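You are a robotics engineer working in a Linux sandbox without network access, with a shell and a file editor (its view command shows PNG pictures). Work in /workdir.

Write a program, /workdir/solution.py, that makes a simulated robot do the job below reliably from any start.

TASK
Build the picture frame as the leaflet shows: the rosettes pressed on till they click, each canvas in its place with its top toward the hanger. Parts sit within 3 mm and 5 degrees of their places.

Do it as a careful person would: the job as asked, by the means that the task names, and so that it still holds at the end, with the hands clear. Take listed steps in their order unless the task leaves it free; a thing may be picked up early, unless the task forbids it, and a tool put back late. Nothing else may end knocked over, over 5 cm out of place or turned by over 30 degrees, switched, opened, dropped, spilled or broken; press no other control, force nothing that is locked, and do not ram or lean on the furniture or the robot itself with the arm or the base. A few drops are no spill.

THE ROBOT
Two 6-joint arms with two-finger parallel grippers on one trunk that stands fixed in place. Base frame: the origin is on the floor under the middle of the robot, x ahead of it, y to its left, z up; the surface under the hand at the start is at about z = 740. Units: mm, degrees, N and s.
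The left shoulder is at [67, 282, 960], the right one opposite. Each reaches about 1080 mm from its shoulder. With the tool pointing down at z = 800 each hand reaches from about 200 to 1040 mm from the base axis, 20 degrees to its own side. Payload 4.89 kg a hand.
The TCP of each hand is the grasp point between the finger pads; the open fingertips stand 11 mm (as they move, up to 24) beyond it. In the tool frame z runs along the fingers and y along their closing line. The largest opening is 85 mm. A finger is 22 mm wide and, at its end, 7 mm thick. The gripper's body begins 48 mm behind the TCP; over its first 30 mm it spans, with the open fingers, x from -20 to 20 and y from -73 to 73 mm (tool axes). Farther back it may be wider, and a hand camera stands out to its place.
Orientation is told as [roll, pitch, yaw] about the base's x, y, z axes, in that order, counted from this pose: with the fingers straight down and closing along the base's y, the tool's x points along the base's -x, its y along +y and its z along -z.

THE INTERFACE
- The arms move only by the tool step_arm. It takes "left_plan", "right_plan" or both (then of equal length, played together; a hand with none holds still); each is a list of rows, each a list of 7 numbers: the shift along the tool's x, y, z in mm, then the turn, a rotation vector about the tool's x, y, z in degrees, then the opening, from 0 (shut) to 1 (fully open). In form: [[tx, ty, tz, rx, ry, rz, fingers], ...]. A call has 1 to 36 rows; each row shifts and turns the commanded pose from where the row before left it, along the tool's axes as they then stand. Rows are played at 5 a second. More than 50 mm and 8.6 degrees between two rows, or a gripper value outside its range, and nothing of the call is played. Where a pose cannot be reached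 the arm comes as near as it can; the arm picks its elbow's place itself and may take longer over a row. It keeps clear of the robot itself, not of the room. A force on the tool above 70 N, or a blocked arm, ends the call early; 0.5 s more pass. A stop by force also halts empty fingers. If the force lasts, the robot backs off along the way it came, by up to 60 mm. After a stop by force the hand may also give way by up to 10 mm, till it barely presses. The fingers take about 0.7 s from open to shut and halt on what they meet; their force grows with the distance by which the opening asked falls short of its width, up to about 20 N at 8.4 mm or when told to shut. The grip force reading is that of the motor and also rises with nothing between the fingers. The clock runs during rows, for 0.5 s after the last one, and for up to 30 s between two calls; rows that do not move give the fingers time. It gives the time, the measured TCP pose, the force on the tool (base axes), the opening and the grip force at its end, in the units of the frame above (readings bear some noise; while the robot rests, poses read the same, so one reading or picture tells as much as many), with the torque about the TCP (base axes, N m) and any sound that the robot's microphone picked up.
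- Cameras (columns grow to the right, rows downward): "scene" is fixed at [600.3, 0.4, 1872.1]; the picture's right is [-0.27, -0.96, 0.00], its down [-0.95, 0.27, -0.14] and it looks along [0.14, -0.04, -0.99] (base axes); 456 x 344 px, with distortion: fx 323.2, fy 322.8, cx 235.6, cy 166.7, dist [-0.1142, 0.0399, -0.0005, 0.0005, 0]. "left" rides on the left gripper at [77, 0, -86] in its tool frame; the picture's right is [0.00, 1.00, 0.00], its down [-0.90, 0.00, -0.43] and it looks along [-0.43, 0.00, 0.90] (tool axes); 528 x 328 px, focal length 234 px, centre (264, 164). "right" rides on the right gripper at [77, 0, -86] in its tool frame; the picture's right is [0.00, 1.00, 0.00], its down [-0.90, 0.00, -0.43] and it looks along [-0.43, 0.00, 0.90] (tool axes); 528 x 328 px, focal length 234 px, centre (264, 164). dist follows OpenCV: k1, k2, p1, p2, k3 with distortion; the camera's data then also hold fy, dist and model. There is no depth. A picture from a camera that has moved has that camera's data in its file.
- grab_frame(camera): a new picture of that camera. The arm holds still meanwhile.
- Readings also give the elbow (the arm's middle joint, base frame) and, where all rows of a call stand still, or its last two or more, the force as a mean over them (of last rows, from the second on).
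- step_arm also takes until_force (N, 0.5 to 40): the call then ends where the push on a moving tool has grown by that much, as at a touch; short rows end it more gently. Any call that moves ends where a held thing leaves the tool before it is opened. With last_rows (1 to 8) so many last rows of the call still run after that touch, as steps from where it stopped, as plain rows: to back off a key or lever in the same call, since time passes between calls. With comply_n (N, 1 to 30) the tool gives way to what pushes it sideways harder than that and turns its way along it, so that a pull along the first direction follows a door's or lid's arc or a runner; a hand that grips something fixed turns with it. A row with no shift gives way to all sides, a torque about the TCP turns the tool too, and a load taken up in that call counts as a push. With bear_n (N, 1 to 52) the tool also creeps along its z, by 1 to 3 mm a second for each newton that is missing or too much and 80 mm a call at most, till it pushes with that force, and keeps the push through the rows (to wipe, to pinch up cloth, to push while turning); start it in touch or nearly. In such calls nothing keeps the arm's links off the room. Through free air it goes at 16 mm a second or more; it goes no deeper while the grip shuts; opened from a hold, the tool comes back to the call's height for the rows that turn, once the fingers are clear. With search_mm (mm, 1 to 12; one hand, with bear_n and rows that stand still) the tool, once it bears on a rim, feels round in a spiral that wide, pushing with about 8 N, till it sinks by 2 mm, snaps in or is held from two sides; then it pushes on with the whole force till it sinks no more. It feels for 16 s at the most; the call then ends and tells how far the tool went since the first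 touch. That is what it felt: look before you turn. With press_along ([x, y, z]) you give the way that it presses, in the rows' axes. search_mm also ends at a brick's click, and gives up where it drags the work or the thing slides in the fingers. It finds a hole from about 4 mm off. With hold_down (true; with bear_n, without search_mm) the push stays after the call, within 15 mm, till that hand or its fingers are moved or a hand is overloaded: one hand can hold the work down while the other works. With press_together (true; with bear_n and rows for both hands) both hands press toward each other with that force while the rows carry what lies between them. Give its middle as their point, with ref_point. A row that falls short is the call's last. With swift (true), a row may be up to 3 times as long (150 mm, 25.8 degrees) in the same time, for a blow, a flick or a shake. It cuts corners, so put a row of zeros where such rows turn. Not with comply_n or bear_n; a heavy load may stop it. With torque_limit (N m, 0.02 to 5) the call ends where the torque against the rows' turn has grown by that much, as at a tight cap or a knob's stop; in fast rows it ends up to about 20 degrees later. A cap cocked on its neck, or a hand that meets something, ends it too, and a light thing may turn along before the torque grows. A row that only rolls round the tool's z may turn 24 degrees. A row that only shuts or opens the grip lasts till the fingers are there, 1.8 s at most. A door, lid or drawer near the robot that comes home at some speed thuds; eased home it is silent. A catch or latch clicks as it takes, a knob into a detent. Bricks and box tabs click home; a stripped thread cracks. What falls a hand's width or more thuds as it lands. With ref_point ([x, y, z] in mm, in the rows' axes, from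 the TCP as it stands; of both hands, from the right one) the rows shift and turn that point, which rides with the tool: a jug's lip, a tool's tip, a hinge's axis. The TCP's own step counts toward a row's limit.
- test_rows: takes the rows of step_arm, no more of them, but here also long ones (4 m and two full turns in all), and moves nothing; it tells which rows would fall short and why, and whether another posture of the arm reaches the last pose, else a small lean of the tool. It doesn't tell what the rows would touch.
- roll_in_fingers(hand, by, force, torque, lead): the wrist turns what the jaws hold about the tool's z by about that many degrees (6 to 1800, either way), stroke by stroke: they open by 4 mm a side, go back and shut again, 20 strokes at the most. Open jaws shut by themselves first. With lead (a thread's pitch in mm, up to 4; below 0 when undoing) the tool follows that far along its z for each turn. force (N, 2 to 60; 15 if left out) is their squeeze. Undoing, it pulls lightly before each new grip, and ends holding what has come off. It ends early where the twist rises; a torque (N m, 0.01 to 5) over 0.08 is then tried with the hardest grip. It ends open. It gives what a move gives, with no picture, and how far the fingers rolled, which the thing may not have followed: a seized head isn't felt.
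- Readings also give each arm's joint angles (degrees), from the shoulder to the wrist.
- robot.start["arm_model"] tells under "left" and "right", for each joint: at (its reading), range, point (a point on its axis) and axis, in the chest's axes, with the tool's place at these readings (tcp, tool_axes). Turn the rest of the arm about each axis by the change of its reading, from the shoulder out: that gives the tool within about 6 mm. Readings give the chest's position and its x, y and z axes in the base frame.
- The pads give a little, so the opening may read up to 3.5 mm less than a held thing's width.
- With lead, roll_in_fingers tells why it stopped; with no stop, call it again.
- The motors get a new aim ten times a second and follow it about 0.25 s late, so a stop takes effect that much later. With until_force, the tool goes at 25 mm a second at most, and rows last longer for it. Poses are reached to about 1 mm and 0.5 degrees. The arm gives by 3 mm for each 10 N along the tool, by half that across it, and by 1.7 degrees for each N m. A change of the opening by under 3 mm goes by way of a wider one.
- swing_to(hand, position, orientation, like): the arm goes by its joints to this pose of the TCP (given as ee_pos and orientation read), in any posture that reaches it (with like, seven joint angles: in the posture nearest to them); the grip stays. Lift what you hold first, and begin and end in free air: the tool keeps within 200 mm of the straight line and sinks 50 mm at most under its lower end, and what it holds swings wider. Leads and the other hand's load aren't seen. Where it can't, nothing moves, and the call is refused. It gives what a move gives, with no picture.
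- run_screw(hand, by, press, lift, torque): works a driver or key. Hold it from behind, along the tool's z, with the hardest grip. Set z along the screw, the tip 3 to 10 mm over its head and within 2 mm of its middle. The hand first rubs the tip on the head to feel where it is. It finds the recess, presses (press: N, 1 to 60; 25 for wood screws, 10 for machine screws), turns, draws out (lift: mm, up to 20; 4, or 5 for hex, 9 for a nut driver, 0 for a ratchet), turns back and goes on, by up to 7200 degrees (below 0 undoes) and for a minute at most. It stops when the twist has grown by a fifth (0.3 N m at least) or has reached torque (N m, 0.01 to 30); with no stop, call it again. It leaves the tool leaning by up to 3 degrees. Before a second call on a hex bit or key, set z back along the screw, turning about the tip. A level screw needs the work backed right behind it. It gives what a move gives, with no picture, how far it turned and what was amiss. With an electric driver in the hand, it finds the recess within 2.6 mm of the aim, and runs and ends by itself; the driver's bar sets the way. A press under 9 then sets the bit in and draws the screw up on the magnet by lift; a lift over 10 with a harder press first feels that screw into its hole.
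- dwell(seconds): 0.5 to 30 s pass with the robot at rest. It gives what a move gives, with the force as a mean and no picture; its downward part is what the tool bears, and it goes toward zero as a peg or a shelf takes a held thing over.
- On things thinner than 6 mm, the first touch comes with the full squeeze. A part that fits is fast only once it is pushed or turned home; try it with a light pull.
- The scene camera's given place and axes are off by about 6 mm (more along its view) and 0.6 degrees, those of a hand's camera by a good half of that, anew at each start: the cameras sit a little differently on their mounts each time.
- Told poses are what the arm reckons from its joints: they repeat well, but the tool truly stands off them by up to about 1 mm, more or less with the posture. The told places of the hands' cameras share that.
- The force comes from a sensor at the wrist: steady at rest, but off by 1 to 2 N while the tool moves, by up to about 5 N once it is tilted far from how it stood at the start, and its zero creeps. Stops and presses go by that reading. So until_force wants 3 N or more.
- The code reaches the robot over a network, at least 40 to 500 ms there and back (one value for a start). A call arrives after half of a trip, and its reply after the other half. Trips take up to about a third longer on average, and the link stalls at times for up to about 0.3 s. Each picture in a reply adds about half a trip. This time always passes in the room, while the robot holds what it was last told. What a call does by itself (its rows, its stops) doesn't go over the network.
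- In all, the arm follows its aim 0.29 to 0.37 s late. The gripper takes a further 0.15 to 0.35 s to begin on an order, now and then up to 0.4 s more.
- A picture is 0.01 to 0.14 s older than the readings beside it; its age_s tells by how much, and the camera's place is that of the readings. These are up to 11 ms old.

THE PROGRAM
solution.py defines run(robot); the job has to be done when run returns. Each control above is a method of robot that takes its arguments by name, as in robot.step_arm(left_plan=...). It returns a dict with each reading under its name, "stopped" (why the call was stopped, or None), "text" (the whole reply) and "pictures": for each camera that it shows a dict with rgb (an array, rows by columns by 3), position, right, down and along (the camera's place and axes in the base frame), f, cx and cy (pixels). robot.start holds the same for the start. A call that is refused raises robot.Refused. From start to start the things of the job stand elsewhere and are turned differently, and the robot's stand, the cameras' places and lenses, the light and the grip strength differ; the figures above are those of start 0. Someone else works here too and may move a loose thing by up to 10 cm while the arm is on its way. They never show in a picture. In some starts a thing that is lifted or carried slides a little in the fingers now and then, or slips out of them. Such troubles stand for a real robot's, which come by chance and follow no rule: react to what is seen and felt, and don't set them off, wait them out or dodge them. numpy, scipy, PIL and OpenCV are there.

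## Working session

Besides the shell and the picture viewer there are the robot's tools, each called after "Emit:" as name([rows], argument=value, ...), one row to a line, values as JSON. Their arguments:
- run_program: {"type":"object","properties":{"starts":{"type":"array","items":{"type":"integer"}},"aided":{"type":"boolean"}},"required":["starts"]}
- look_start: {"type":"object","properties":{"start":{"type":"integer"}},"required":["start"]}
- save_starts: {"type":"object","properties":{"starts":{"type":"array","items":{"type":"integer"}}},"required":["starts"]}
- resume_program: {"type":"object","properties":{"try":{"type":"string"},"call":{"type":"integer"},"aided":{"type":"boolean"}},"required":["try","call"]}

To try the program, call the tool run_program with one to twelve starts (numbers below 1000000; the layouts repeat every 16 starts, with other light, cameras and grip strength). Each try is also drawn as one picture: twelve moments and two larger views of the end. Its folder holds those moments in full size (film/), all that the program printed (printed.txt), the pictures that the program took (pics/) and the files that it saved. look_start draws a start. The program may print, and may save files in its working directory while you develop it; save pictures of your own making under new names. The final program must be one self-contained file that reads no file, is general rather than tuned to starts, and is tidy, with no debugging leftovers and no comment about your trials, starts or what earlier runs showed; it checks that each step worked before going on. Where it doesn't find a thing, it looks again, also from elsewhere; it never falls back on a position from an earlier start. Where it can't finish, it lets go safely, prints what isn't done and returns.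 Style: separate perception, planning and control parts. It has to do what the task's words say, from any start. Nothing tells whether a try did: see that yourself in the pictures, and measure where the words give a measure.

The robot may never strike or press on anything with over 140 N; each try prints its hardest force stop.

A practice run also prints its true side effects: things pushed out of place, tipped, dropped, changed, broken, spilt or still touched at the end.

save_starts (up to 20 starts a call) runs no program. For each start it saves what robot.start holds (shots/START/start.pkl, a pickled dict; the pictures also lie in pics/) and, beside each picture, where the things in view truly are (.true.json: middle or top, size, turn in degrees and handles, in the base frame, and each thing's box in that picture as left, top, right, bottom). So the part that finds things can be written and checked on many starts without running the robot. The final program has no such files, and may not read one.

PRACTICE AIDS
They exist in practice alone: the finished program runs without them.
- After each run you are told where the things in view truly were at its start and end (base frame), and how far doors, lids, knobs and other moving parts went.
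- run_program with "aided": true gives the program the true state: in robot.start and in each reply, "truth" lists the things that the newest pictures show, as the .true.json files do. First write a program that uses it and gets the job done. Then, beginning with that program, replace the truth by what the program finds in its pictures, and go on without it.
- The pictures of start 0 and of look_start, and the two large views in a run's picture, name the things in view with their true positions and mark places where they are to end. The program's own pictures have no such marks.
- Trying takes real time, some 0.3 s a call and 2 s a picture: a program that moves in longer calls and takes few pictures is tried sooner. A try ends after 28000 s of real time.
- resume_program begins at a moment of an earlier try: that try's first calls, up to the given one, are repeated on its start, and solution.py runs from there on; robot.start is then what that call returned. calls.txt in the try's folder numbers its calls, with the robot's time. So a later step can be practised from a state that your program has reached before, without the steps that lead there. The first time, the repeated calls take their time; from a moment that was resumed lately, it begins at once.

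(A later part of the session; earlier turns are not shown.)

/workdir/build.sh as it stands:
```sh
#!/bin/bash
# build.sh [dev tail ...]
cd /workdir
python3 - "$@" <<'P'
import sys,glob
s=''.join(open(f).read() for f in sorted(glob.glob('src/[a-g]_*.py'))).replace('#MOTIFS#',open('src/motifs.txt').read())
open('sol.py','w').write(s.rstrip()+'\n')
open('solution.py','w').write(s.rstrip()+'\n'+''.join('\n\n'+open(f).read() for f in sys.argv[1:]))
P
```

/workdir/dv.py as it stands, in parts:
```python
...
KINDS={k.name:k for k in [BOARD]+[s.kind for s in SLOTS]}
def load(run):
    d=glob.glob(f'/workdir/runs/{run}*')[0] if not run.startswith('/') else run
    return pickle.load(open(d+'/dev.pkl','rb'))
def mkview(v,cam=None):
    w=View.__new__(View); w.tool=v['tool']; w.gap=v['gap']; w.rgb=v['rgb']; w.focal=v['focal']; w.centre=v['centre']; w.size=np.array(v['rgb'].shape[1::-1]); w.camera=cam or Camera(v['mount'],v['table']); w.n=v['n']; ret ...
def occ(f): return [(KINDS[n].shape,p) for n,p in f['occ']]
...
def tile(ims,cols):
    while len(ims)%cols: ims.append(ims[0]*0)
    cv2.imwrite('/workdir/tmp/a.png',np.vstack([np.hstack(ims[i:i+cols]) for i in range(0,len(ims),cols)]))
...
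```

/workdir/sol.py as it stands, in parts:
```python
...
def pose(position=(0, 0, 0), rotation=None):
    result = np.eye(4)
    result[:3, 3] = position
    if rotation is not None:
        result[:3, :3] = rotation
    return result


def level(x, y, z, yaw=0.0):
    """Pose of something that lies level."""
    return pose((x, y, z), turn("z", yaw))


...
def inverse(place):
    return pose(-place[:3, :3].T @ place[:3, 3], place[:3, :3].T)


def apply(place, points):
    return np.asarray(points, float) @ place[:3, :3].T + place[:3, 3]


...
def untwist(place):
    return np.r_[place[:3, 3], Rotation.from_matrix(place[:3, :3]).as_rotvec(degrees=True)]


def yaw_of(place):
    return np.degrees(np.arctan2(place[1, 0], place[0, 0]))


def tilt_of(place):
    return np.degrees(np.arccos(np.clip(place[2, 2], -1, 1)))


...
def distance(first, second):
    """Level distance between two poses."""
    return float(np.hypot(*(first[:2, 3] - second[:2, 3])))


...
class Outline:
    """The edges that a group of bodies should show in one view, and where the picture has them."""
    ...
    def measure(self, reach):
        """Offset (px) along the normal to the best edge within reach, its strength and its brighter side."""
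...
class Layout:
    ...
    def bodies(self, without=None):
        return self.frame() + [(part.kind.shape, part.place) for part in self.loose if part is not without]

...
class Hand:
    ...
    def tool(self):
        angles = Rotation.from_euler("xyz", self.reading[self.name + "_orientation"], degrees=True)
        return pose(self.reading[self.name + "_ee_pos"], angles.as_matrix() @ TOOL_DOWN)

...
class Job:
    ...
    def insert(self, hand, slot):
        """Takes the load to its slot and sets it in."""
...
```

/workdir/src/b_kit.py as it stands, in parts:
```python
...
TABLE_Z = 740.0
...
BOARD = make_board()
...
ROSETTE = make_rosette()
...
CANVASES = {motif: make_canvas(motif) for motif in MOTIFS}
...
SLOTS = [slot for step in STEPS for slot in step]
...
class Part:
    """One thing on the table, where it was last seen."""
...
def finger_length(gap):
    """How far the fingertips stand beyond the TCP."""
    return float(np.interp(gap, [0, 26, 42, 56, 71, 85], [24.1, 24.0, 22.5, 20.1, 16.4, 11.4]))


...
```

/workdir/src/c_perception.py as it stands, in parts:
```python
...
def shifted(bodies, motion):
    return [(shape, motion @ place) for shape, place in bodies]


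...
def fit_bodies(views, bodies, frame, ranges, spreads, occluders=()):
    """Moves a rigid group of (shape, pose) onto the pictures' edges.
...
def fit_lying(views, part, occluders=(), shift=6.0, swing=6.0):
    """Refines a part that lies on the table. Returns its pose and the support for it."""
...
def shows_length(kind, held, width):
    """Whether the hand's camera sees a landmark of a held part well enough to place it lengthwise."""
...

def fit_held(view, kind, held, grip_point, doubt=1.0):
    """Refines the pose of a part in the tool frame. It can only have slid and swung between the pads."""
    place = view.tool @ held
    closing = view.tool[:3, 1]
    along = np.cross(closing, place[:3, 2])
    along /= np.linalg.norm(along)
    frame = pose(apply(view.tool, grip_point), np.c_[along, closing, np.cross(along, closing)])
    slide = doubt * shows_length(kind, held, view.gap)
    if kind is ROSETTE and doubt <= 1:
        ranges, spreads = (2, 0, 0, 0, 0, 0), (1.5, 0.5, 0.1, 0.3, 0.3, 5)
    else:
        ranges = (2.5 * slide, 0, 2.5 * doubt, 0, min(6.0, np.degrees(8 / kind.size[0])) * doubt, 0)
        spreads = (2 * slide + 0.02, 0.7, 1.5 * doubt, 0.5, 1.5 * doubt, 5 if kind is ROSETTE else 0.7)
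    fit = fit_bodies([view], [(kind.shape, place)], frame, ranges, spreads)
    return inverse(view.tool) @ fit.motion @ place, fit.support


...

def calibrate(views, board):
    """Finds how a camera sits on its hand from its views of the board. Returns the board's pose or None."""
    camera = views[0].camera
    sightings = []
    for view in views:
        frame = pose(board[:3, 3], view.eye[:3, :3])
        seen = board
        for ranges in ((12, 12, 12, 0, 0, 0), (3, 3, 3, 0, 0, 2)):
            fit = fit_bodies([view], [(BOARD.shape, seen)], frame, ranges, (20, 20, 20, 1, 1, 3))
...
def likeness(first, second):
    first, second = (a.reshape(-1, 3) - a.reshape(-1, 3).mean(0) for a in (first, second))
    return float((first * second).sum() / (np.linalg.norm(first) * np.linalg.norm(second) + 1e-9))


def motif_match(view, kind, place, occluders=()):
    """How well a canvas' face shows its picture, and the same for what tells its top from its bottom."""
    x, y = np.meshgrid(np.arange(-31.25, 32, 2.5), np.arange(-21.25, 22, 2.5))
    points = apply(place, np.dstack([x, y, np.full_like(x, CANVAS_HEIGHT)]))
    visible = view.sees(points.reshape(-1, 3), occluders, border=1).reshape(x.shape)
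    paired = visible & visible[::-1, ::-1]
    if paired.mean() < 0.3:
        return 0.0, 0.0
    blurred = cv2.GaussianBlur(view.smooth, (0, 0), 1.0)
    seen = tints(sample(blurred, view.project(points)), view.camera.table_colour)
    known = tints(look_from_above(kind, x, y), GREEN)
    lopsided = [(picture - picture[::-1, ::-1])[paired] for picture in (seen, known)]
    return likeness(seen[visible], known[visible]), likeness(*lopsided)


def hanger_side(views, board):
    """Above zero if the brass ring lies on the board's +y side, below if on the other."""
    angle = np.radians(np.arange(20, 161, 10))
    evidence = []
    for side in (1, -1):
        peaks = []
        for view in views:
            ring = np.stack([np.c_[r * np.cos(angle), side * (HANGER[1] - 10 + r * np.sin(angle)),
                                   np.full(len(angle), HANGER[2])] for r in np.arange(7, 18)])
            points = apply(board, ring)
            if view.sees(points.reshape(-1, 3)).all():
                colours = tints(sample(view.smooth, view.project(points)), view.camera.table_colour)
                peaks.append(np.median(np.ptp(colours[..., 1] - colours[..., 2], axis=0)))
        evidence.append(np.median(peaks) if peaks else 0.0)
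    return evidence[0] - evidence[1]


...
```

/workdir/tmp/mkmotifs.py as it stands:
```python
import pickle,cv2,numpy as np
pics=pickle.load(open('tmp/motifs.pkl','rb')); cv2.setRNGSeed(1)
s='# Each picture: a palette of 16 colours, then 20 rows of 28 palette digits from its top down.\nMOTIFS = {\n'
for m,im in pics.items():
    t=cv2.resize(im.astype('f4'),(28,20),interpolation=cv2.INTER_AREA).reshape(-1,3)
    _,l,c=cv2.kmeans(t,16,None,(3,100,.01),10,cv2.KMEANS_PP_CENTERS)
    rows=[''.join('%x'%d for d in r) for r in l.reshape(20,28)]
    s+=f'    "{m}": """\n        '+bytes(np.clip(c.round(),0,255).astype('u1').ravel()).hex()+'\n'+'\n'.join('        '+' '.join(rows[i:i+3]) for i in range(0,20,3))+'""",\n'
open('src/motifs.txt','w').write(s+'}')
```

View /workdir/tmp/a.png

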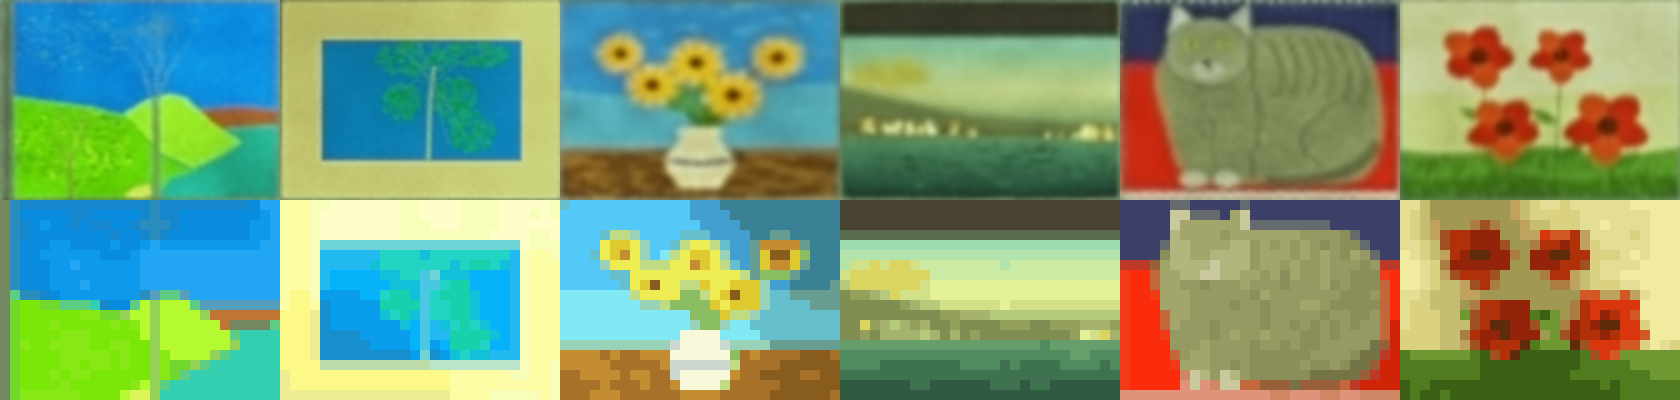

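```bash
cd /workdir; python3 tmp/mkmotifs.py; python3 - <<'P'
s=open('src/c_perception.py').read()
old=s[s.index("    lopsided = [(picture - picture[::-1, ::-1])[paired]"):s.index("def hanger_side")]
new='''    even = known + known[::-1, ::-1]
    calm = 1 / (1 + sum(slope ** 2 for slope in np.gradient(even, axis=(0, 1))).sum(2, keepdims=True) / 0.1)
    lopsided = [(calm * (picture - picture[::-1, ::-1]))[paired] for picture in (seen, known)]
    return likeness(seen[visible], known[visible]), likeness(*lopsided)


'''
s=s.replace(old,new)
open('src/c_perception.py','w').write(s)
P
./build.sh src/dev.py; cat > tmp/mot3.py <<'P'
import sys,json; sys.path.insert(0,'/workdir')
from dv import *
np.set_printoptions(precision=2,suppress=True,linewidth=200)
C=pickle.load(open('tmp/cams.pkl','rb')); cases=pickle.load(open('tmp/mcases.pkl','rb')); Ds={}; R={}; rng=np.random.default_rng(0)
for r,n,m,pl,dist,c in cases:
    D=Ds.setdefault(r,None) or load(r); Ds[r]=D; v=D['views'][n]; w=mkview(v,C[r,v['hand']])
    for j in range(4):
        p=pl@level(*rng.normal(0,.8,2),0,rng.normal(0,.8))
        a=motif_match(w,CANVASES[m],p); other=max(motif_match(w,k,p@level(0,0,0,t))[0] for q,k in CANVASES.items() if q!=m for t in (0,180))
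        R.setdefault(m,[]).append((*a,other,dist))
for m,a in R.items(): a=np.array(a); print(m,'min',a.min(0),'med',np.median(a,0),'max other',a[:,2].max().round(2))
D=load('011_start9')
for n in (86,87,88,89,90):
    v=D['views'][n]; w=mkview(v,C['011_start9',v['hand']]); f=v['fits'][0]; pl,s=fit_lying([w],Part(KINDS[f['kind']],f['after']),(),2); print(n,round(yaw_of(pl)),round(s,2),np.array(motif_match(w,CANVASES['palm'],pl)))
P
python3 tmp/mot3.py
```

```text
hill min [  0.     0.     0.   178.51] med [  0.89   0.96   0.24 378.5 ] max other 0.36
palm min [  0.77  -0.05   0.3  169.44] med [  0.95   0.51   0.33 358.51] max other 0.43
sunflower min [  0.54   0.77   0.24 315.89] med [  0.93   0.99   0.32 434.52] max other 0.4
harbour min [  0.69   0.45   0.2  316.76] med [  0.95   0.94   0.3  402.23] max other 0.38
cat min [  0.4    0.36   0.29 325.42] med [  0.95   0.98   0.34 389.17] max other 0.4
poppy min [  0.55   0.67   0.18 194.9 ] med [  0.94   0.98   0.29 405.73] max other 0.43
86 -97 0.96 [0.99 0.84]
87 -97 0.86 [0.98 0.75]
88 83 1.0 [ 0.94 -0.8 ]
89 -97 0.93 [0.99 0.84]
90 -97 0.93 [0.98 0.81]
```

```bash
cd /workdir; python3 - <<'P'
s=open('src/c_perception.py').read()
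old=s[s.index("def fit_held("):s.index("def calibrate(")]
new='''def fit_held(view, kind, held, doubt, occluders=()):
    """Refines the pose of a part in the tool frame. It can only have slid and swung between the pads.

    With a doubt of zero it is taken to have kept its depth and pitch, which one picture shows least well.
    """
    place = view.tool @ held
    closing = view.tool[:3, 1]
    along = np.cross(closing, place[:3, 2])
    along /= np.linalg.norm(along)
    pinch = apply(view.tool, (0, 0, finger_length(view.gap) - 4))
    frame = pose(pinch, np.c_[along, closing, np.cross(along, closing)])
    slide = max(doubt, 1) * shows_length(kind, held, view.gap)
    pitch = doubt * min(6.0, np.degrees(8 / kind.size[0]))
    ranges = (2.5 * slide, 0, 2.5 * doubt, 0, pitch, 0)
    spreads = (2 * slide + 0.02, 0.7, 0.12 + 1.5 * doubt, 0.3, 0.12 + pitch / 2, 5 if kind is ROSETTE else 0.7)
    fit = fit_bodies([view], [(kind.shape, place)], frame, ranges, spreads, occluders)
    return inverse(view.tool) @ fit.motion @ place, fit.support


def fit_frame(views, bodies, occluders=(), shift=4.0):
    """Refines the pose of the board, the first of the bodies, together with those that are on it."""
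    board = bodies[0][1]
    frame = pose(np.r_[np.mean([view.tool[:2, 3] for view in views], 0), TABLE_Z])
    flat = level(*board[:2, 3], TABLE_Z, yaw_of(board))
    fit = fit_bodies(views, shifted(bodies, flat @ inverse(board)), frame, (shift, shift, 0, 0, 0, shift / 3),
                     (4, 4, 0.3, 0.08, 0.08, 2), occluders)
    return fit.motion @ flat, fit.support


def fit_fitted(views, kind, place, occluders, play=2.0):
    """Refines a part that lies flat in its slot, within so many mm of a pose."""
    swing = ROSETTE.symmetry / 2 if kind is ROSETTE else np.degrees(1.5 * play / kind.size[0])
    ranges = np.array((play, play, 0, 0, 0, swing)) * (play > 1)
    fit = fit_bodies(views, [(kind.shape, place)], place, ranges, (play, play, 0.02, 0.01, 0.01, swing), occluders)
    return fit.motion @ place, fit.support


'''
s=s.replace(old,new)
open('src/c_perception.py','w').write(s)
P
./build.sh src/dev.py
cat > tmp/h2.py <<'P'
import sys; sys.path.insert(0,'/workdir')
from dv import *
np.set_printoptions(precision=2,suppress=True,linewidth=200)
C=pickle.load(open('tmp/cams.pkl','rb'))
for r in sys.argv[1:]:
    D=load(r); V=D['views']; print(r); fitted={}
    for v in V[24:]:
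        F={f['what']:f for f in v['fits']}
        if 'board' not in F: continue
        w=mkview(v,C[r,v['hand']]); b0=F['board']['after']; oc=occ(F['board'])[:1]
        if 'held' in F:
            k=KINDS[F['held']['kind']]; h,s=fit_held(w,k,inverse(w.tool)@F['held']['before'],0); oc=[(k.shape,w.tool@h)]
        fr=lambda b,wo=None:[(BOARD.shape,b)]+[(s.kind.shape,b@p) for s,p in fitted.items() if s is not wo]
        b,sup=fit_frame([w],fr(b0),oc); line=f'{v["n"]:3d} {sup:.2f} z{b[2,3]-740:5.2f} t{tilt_of(b):.2f} {b[:2,3]} {yaw_of(b):.2f}'
        if 'fitted' in F:
            f=F['fitted']; slot=min((s for s in SLOTS if s.kind.name==f['kind']),key=lambda s:distance(b@s.seat,f['after']))
            p,s=fit_fitted([w],slot.kind,b@slot.seat,fr(b)); fitted[slot]=inverse(b)@p; line+=f' V {slot.label} {s:.2f} {untwist(inverse(slot.seat)@fitted[slot])[[0,1,5]]}'
        elif len(fitted)>8:
            for s in fitted:
                if s.kind.landmarks:
                    p,su=fit_fitted([w],s.kind,b@fitted[s],oc+fr(b,s),.2); d=untwist(inverse(s.seat)@inverse(b)@p); line+=f' |{su:.1f} {d[0]:.1f},{d[1]:.1f}'
        print(line)
P
python3 tmp/h2.py 011_start9 011_start15
```

```text
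011_start9
 26 1.00 z 0.64 t0.10 [842.57  55.45] -90.02
 28 1.00 z 0.72 t0.10 [842.59  55.6 ] -90.01
 30 0.89 z 0.63 t0.08 [842.98  55.69] -89.95 V bottom rail 0.95 [-0.5  -0.09 -0.04]
 33 0.92 z 0.69 t0.11 [842.73  55.94] -90.01
 35 0.86 z 0.57 t0.12 [842.82  55.5 ] -89.93 V top rail 0.70 [ 0.42 -0.08 -0.02]
 38 0.75 z-0.79 t0.11 [843.06  56.18] -90.14
 40 0.79 z-0.47 t0.12 [843.56  56.09] -90.10 V right rail 0.95 [ 0.11  0.13 -0.01]
 43 0.89 z 0.09 t0.06 [842.38  55.45] -90.12
 45 0.93 z-0.46 t0.09 [842.74  55.19] -90.12 V left rail 0.75 [-0.06  0.52  0.01]
 48 0.92 z-0.72 t0.13 [843.19  55.59] -90.19
 49 0.98 z-0.81 t0.14 [843.62  56.03] -90.11 V bottom right rosette 0.84 [ 0.66 -0.36  1.57]
 52 0.92 z-0.65 t0.10 [843.33  56.86] -90.13
 53 0.93 z-0.46 t0.07 [843.18  57.1 ] -90.20 V top right rosette 0.79 [ 0.49 -0.13  0.98]
 56 0.79 z 1.01 t0.17 [843.39  55.89] -89.83
 57 0.79 z 1.26 t0.21 [843.39  55.64] -89.81 V top left rosette 0.79 [ 0.3  0.2 -0.4]
 60 0.83 z-0.08 t0.06 [842.74  56.32] -90.19
 61 0.85 z-0.31 t0.10 [842.79  56.17] -90.20 V bottom left rosette 0.86 [-0.57 -0.07  0.54]
 64 0.87 z 0.15 t0.09 [842.79  56.69] -89.92
 66 0.77 z 0.28 t0.31 [839.41  53.  ] -90.38 V long divider 0.93 [-0.7  -0.98 -0.18]
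 69 0.86 z 0.78 t0.22 [839.11  52.54] -90.49 |1.0 -0.8,-0.0 |0.8 0.2,-0.3 |1.0 -0.3,0.0 |1.0 -0.1,0.5 |1.0 -0.7,-1.1
 71 0.84 z 0.49 t0.29 [838.39  51.78] -90.78 V right short divider 1.00 [-1.38 -0.4   0.08]
 74 0.78 z 0.66 t0.24 [837.85  52.27] -90.74 |1.0 -0.4,-0.2 |0.9 0.4,-0.2 |1.0 0.1,0.1 |0.9 -0.3,0.5 |1.0 -0.3,-0.7 |1.0 -1.4,-0.4
 76 0.83 z 0.35 t0.39 [836.22  52.24] -90.34 |1.0 -0.4,-0.2 |0.6 0.4,-0.1 |1.0 0.1,0.1 |0.9 -0.4,0.4 |1.0 -0.6,-0.5 |1.0 -1.4,-0.3
 78 0.76 z 0.66 t0.44 [834.88  52.44] -89.97 V left short divider 0.99 [-0.21  0.43 -0.1 ]
 81 0.80 z 1.23 t0.06 [835.93  52.38] -89.60 |1.0 -0.3,-0.3 |0.9 0.3,-0.0 |0.0 0.1,0.1 |0.9 0.0,0.5 |1.0 -0.7,-0.8 |1.0 -1.3,-0.3 |0.9 -0.2,0.7
 83 0.82 z 1.41 t0.18 [837.05  54.64] -90.49 V hill canvas 0.96 [ 0.1  -1.66 -0.32]
 91 0.71 z 0.92 t0.12 [836.99  53.68] -90.53 |0.9 -0.5,-0.2 |0.9 0.4,0.0 |0.5 0.1,0.8 |0.0 -0.1,0.5 |0.9 -0.6,-1.0 |1.0 -1.4,0.1 |1.0 -0.4,0.4
 93 0.72 z 0.72 t0.10 [836.98  53.94] -90.50 V palm canvas 0.72 [ 0.51 -0.67  0.11]
 96 0.88 z 1.43 t0.06 [836.74  54.42] -90.54 |1.0 -0.5,-0.2 |1.0 0.4,-0.1 |0.9 0.0,0.2 |0.0 -0.1,0.5 |1.0 -0.5,-0.9 |1.0 -1.2,-0.3 |0.0 -0.2,0.4
 98 0.53 z-1.00 t0.30 [836.79  56.21] -90.41 |0.4 -0.5,-0.0 |0.9 0.4,-0.2 |0.3 -0.0,-0.0 |0.0 -0.1,0.5 |0.9 -0.6,-1.0 |0.9 -1.2,-0.3 |0.0 -0.2,0.4
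100 0.51 z-0.02 t0.17 [835.55  60.8 ] -89.67 |0.4 -0.5,-0.2 |1.0 0.4,-0.2 |0.1 0.0,-0.3 |0.0 -0.1,0.5 |1.0 -0.5,-0.7 |1.0 -1.2,-0.4 |0.0 -0.2,0.4
102 0.50 z-0.08 t0.30 [835.94  60.97] -89.75 V poppy canvas 0.52 [-0.   -1.01  0.51]
105 0.60 z 0.44 t0.36 [835.01  60.25] -88.90 |0.8 -0.4,-0.4 |0.5 0.4,-0.0 |0.6 0.2,0.0 |0.0 -0.1,0.5 |1.0 -0.8,0.1 |0.0 -1.4,-0.4 |1.0 0.1,0.2
107 0.59 z 0.94 t0.24 [835.06  60.73] -89.13 V cat canvas 0.64 [-2.63  0.01 -0.02]
110 0.44 z 0.30 t0.19 [833.87  59.78] -88.45 |0.5 -0.6,-0.3 |0.5 0.4,0.0 |0.0 0.1,0.1 |0.0 -0.1,0.5 |0.6 -0.8,-0.1 |0.8 -1.4,-0.6 |0.0 -0.2,0.4
112 0.52 z-0.18 t0.21 [835.6   60.53] -89.82 |0.5 -0.4,-0.2 |1.0 0.4,-0.1 |0.0 0.1,0.1 |0.0 -0.1,0.5 |1.0 -0.6,-0.6 |0.6 -1.3,-0.4 |0.0 -0.2,0.4
114 0.40 z-0.26 t0.24 [835.65  60.63] -89.76 |0.6 -0.3,0.1 |1.0 0.4,-0.1 |0.3 0.1,0.1 |0.0 -0.1,0.5 |0.9 -0.5,-0.8 |0.5 -1.3,-0.7 |0.0 -0.2,0.4
116 0.44 z-0.10 t0.23 [835.7   60.46] -89.73 |0.6 -0.3,0.0 |1.0 0.4,-0.1 |0.0 0.1,0.1 |0.0 -0.1,0.5 |1.0 -0.6,-0.8 |0.6 -1.3,-0.6 |0.0 -0.2,0.4
011_start15
 26 1.00 z 0.42 t0.12 [861.52 -48.9 ] 86.51
 28 0.91 z 0.13 t0.12 [861.58 -49.02] 86.49 V top rail 0.91 [-0.38 -0.15 -0.08]
 31 0.61 z 0.06 t0.02 [861.42 -48.55] 86.64
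 33 0.93 z 0.13 t0.05 [861.38 -48.85] 86.67
 35 0.84 z 0.19 t0.07 [861.31 -48.68] 86.68
 37 0.91 z 0.23 t0.10 [861.22 -48.78] 86.69 V bottom rail 0.70 [-0.23  0.12  0.  ]
 40 0.90 z 0.16 t0.10 [861.34 -48.38] 86.65
 42 0.82 z-0.15 t0.13 [859.5  -46.31] 86.26 V left rail 0.98 [-0.4  -0.31  0.06]
 45 0.93 z 0.03 t0.07 [860.06 -46.64] 86.16
 47 0.89 z 0.15 t0.12 [860.1  -46.62] 86.20 V right rail 0.97 [ 0.3  -0.13 -0.18]
 50 0.79 z 0.07 t0.14 [859.73 -45.54] 86.26
 51 0.78 z-0.01 t0.10 [859.38 -45.9 ] 86.25 V top left rosette 0.63 [ 0.24  0.04 -3.39]
 54 0.88 z 0.44 t0.07 [859.53 -46.15] 86.17
 55 0.84 z 0.29 t0.04 [859.7  -45.61] 86.19 V bottom left rosette 0.82 [ 0.15 -0.01 -0.35]
 58 0.93 z 0.03 t0.11 [859.99 -45.73] 86.30
 59 0.90 z 0.28 t0.12 [860.01 -45.95] 86.26 V top right rosette 0.70 [0.28 0.53 2.65]
 62 0.63 z 0.39 t0.08 [859.7  -46.65] 86.08
 63 0.73 z 0.35 t0.19 [859.18 -45.94] 86.11 V bottom right rosette 0.94 [-0.35 -0.22 -3.34]
 66 0.74 z 0.52 t0.15 [859.87 -45.61] 86.19
 68 0.76 z 0.07 t0.05 [859.73 -45.44] 86.18 V long divider 1.00 [ 0.46 -0.32  0.04]
 71 0.90 z-0.06 t0.02 [859.68 -45.81] 86.21 |0.8 -0.4,0.2 |0.9 -0.4,0.1 |1.0 -0.3,-0.4 |1.0 0.2,-0.1 |1.0 0.5,-0.1
 73 0.91 z 0.09 t0.05 [859.89 -45.95] 86.22 |0.8 -0.4,0.1 |0.9 -0.4,0.1 |1.0 -0.5,-0.4 |1.0 0.2,-0.1 |1.0 0.5,-0.2
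 75 0.79 z 0.40 t0.10 [857.82 -44.79] 85.11 |0.8 -0.4,0.2 |0.9 -0.3,0.1 |1.0 0.0,-0.4 |1.0 0.2,-0.1 |0.9 0.5,-2.2
 77 0.79 z 0.75 t0.07 [857.41 -44.7 ] 85.11 |0.9 -0.3,0.2 |1.0 -0.5,0.1 |1.0 -0.1,-0.3 |1.0 0.2,-0.1 |0.5 0.2,0.4
```

```bash
cd /workdir; cat >> tmp/h2.py <<'P'
        if r=='011_start9' and v['n'] in (105,114,78,98):
            B=fr(b); im=cv2.resize(w.rgb[...,::-1],None,fx=3,fy=3,interpolation=cv2.INTER_CUBIC); o=Outline(w,B,oc); off,st,_=o.measure(1.5)
            for (u,vv),d,s in zip((o.pixels+.5)*3-.5,off,st): cv2.circle(im,(int(round(u)),int(round(vv))),2,(255,255,0) if abs(d)<.9 and s>3.5 else (0,0,255),-1)
            IM=globals().setdefault('IM',[]); IM.append(im[:900,300:1300] if v['n']!=78 else im[:900,100:1100])
            if len(IM)==4: tile(IM,2)
P
python3 tmp/h2.py 011_start9 >/dev/null
```

```text
(no output)
```

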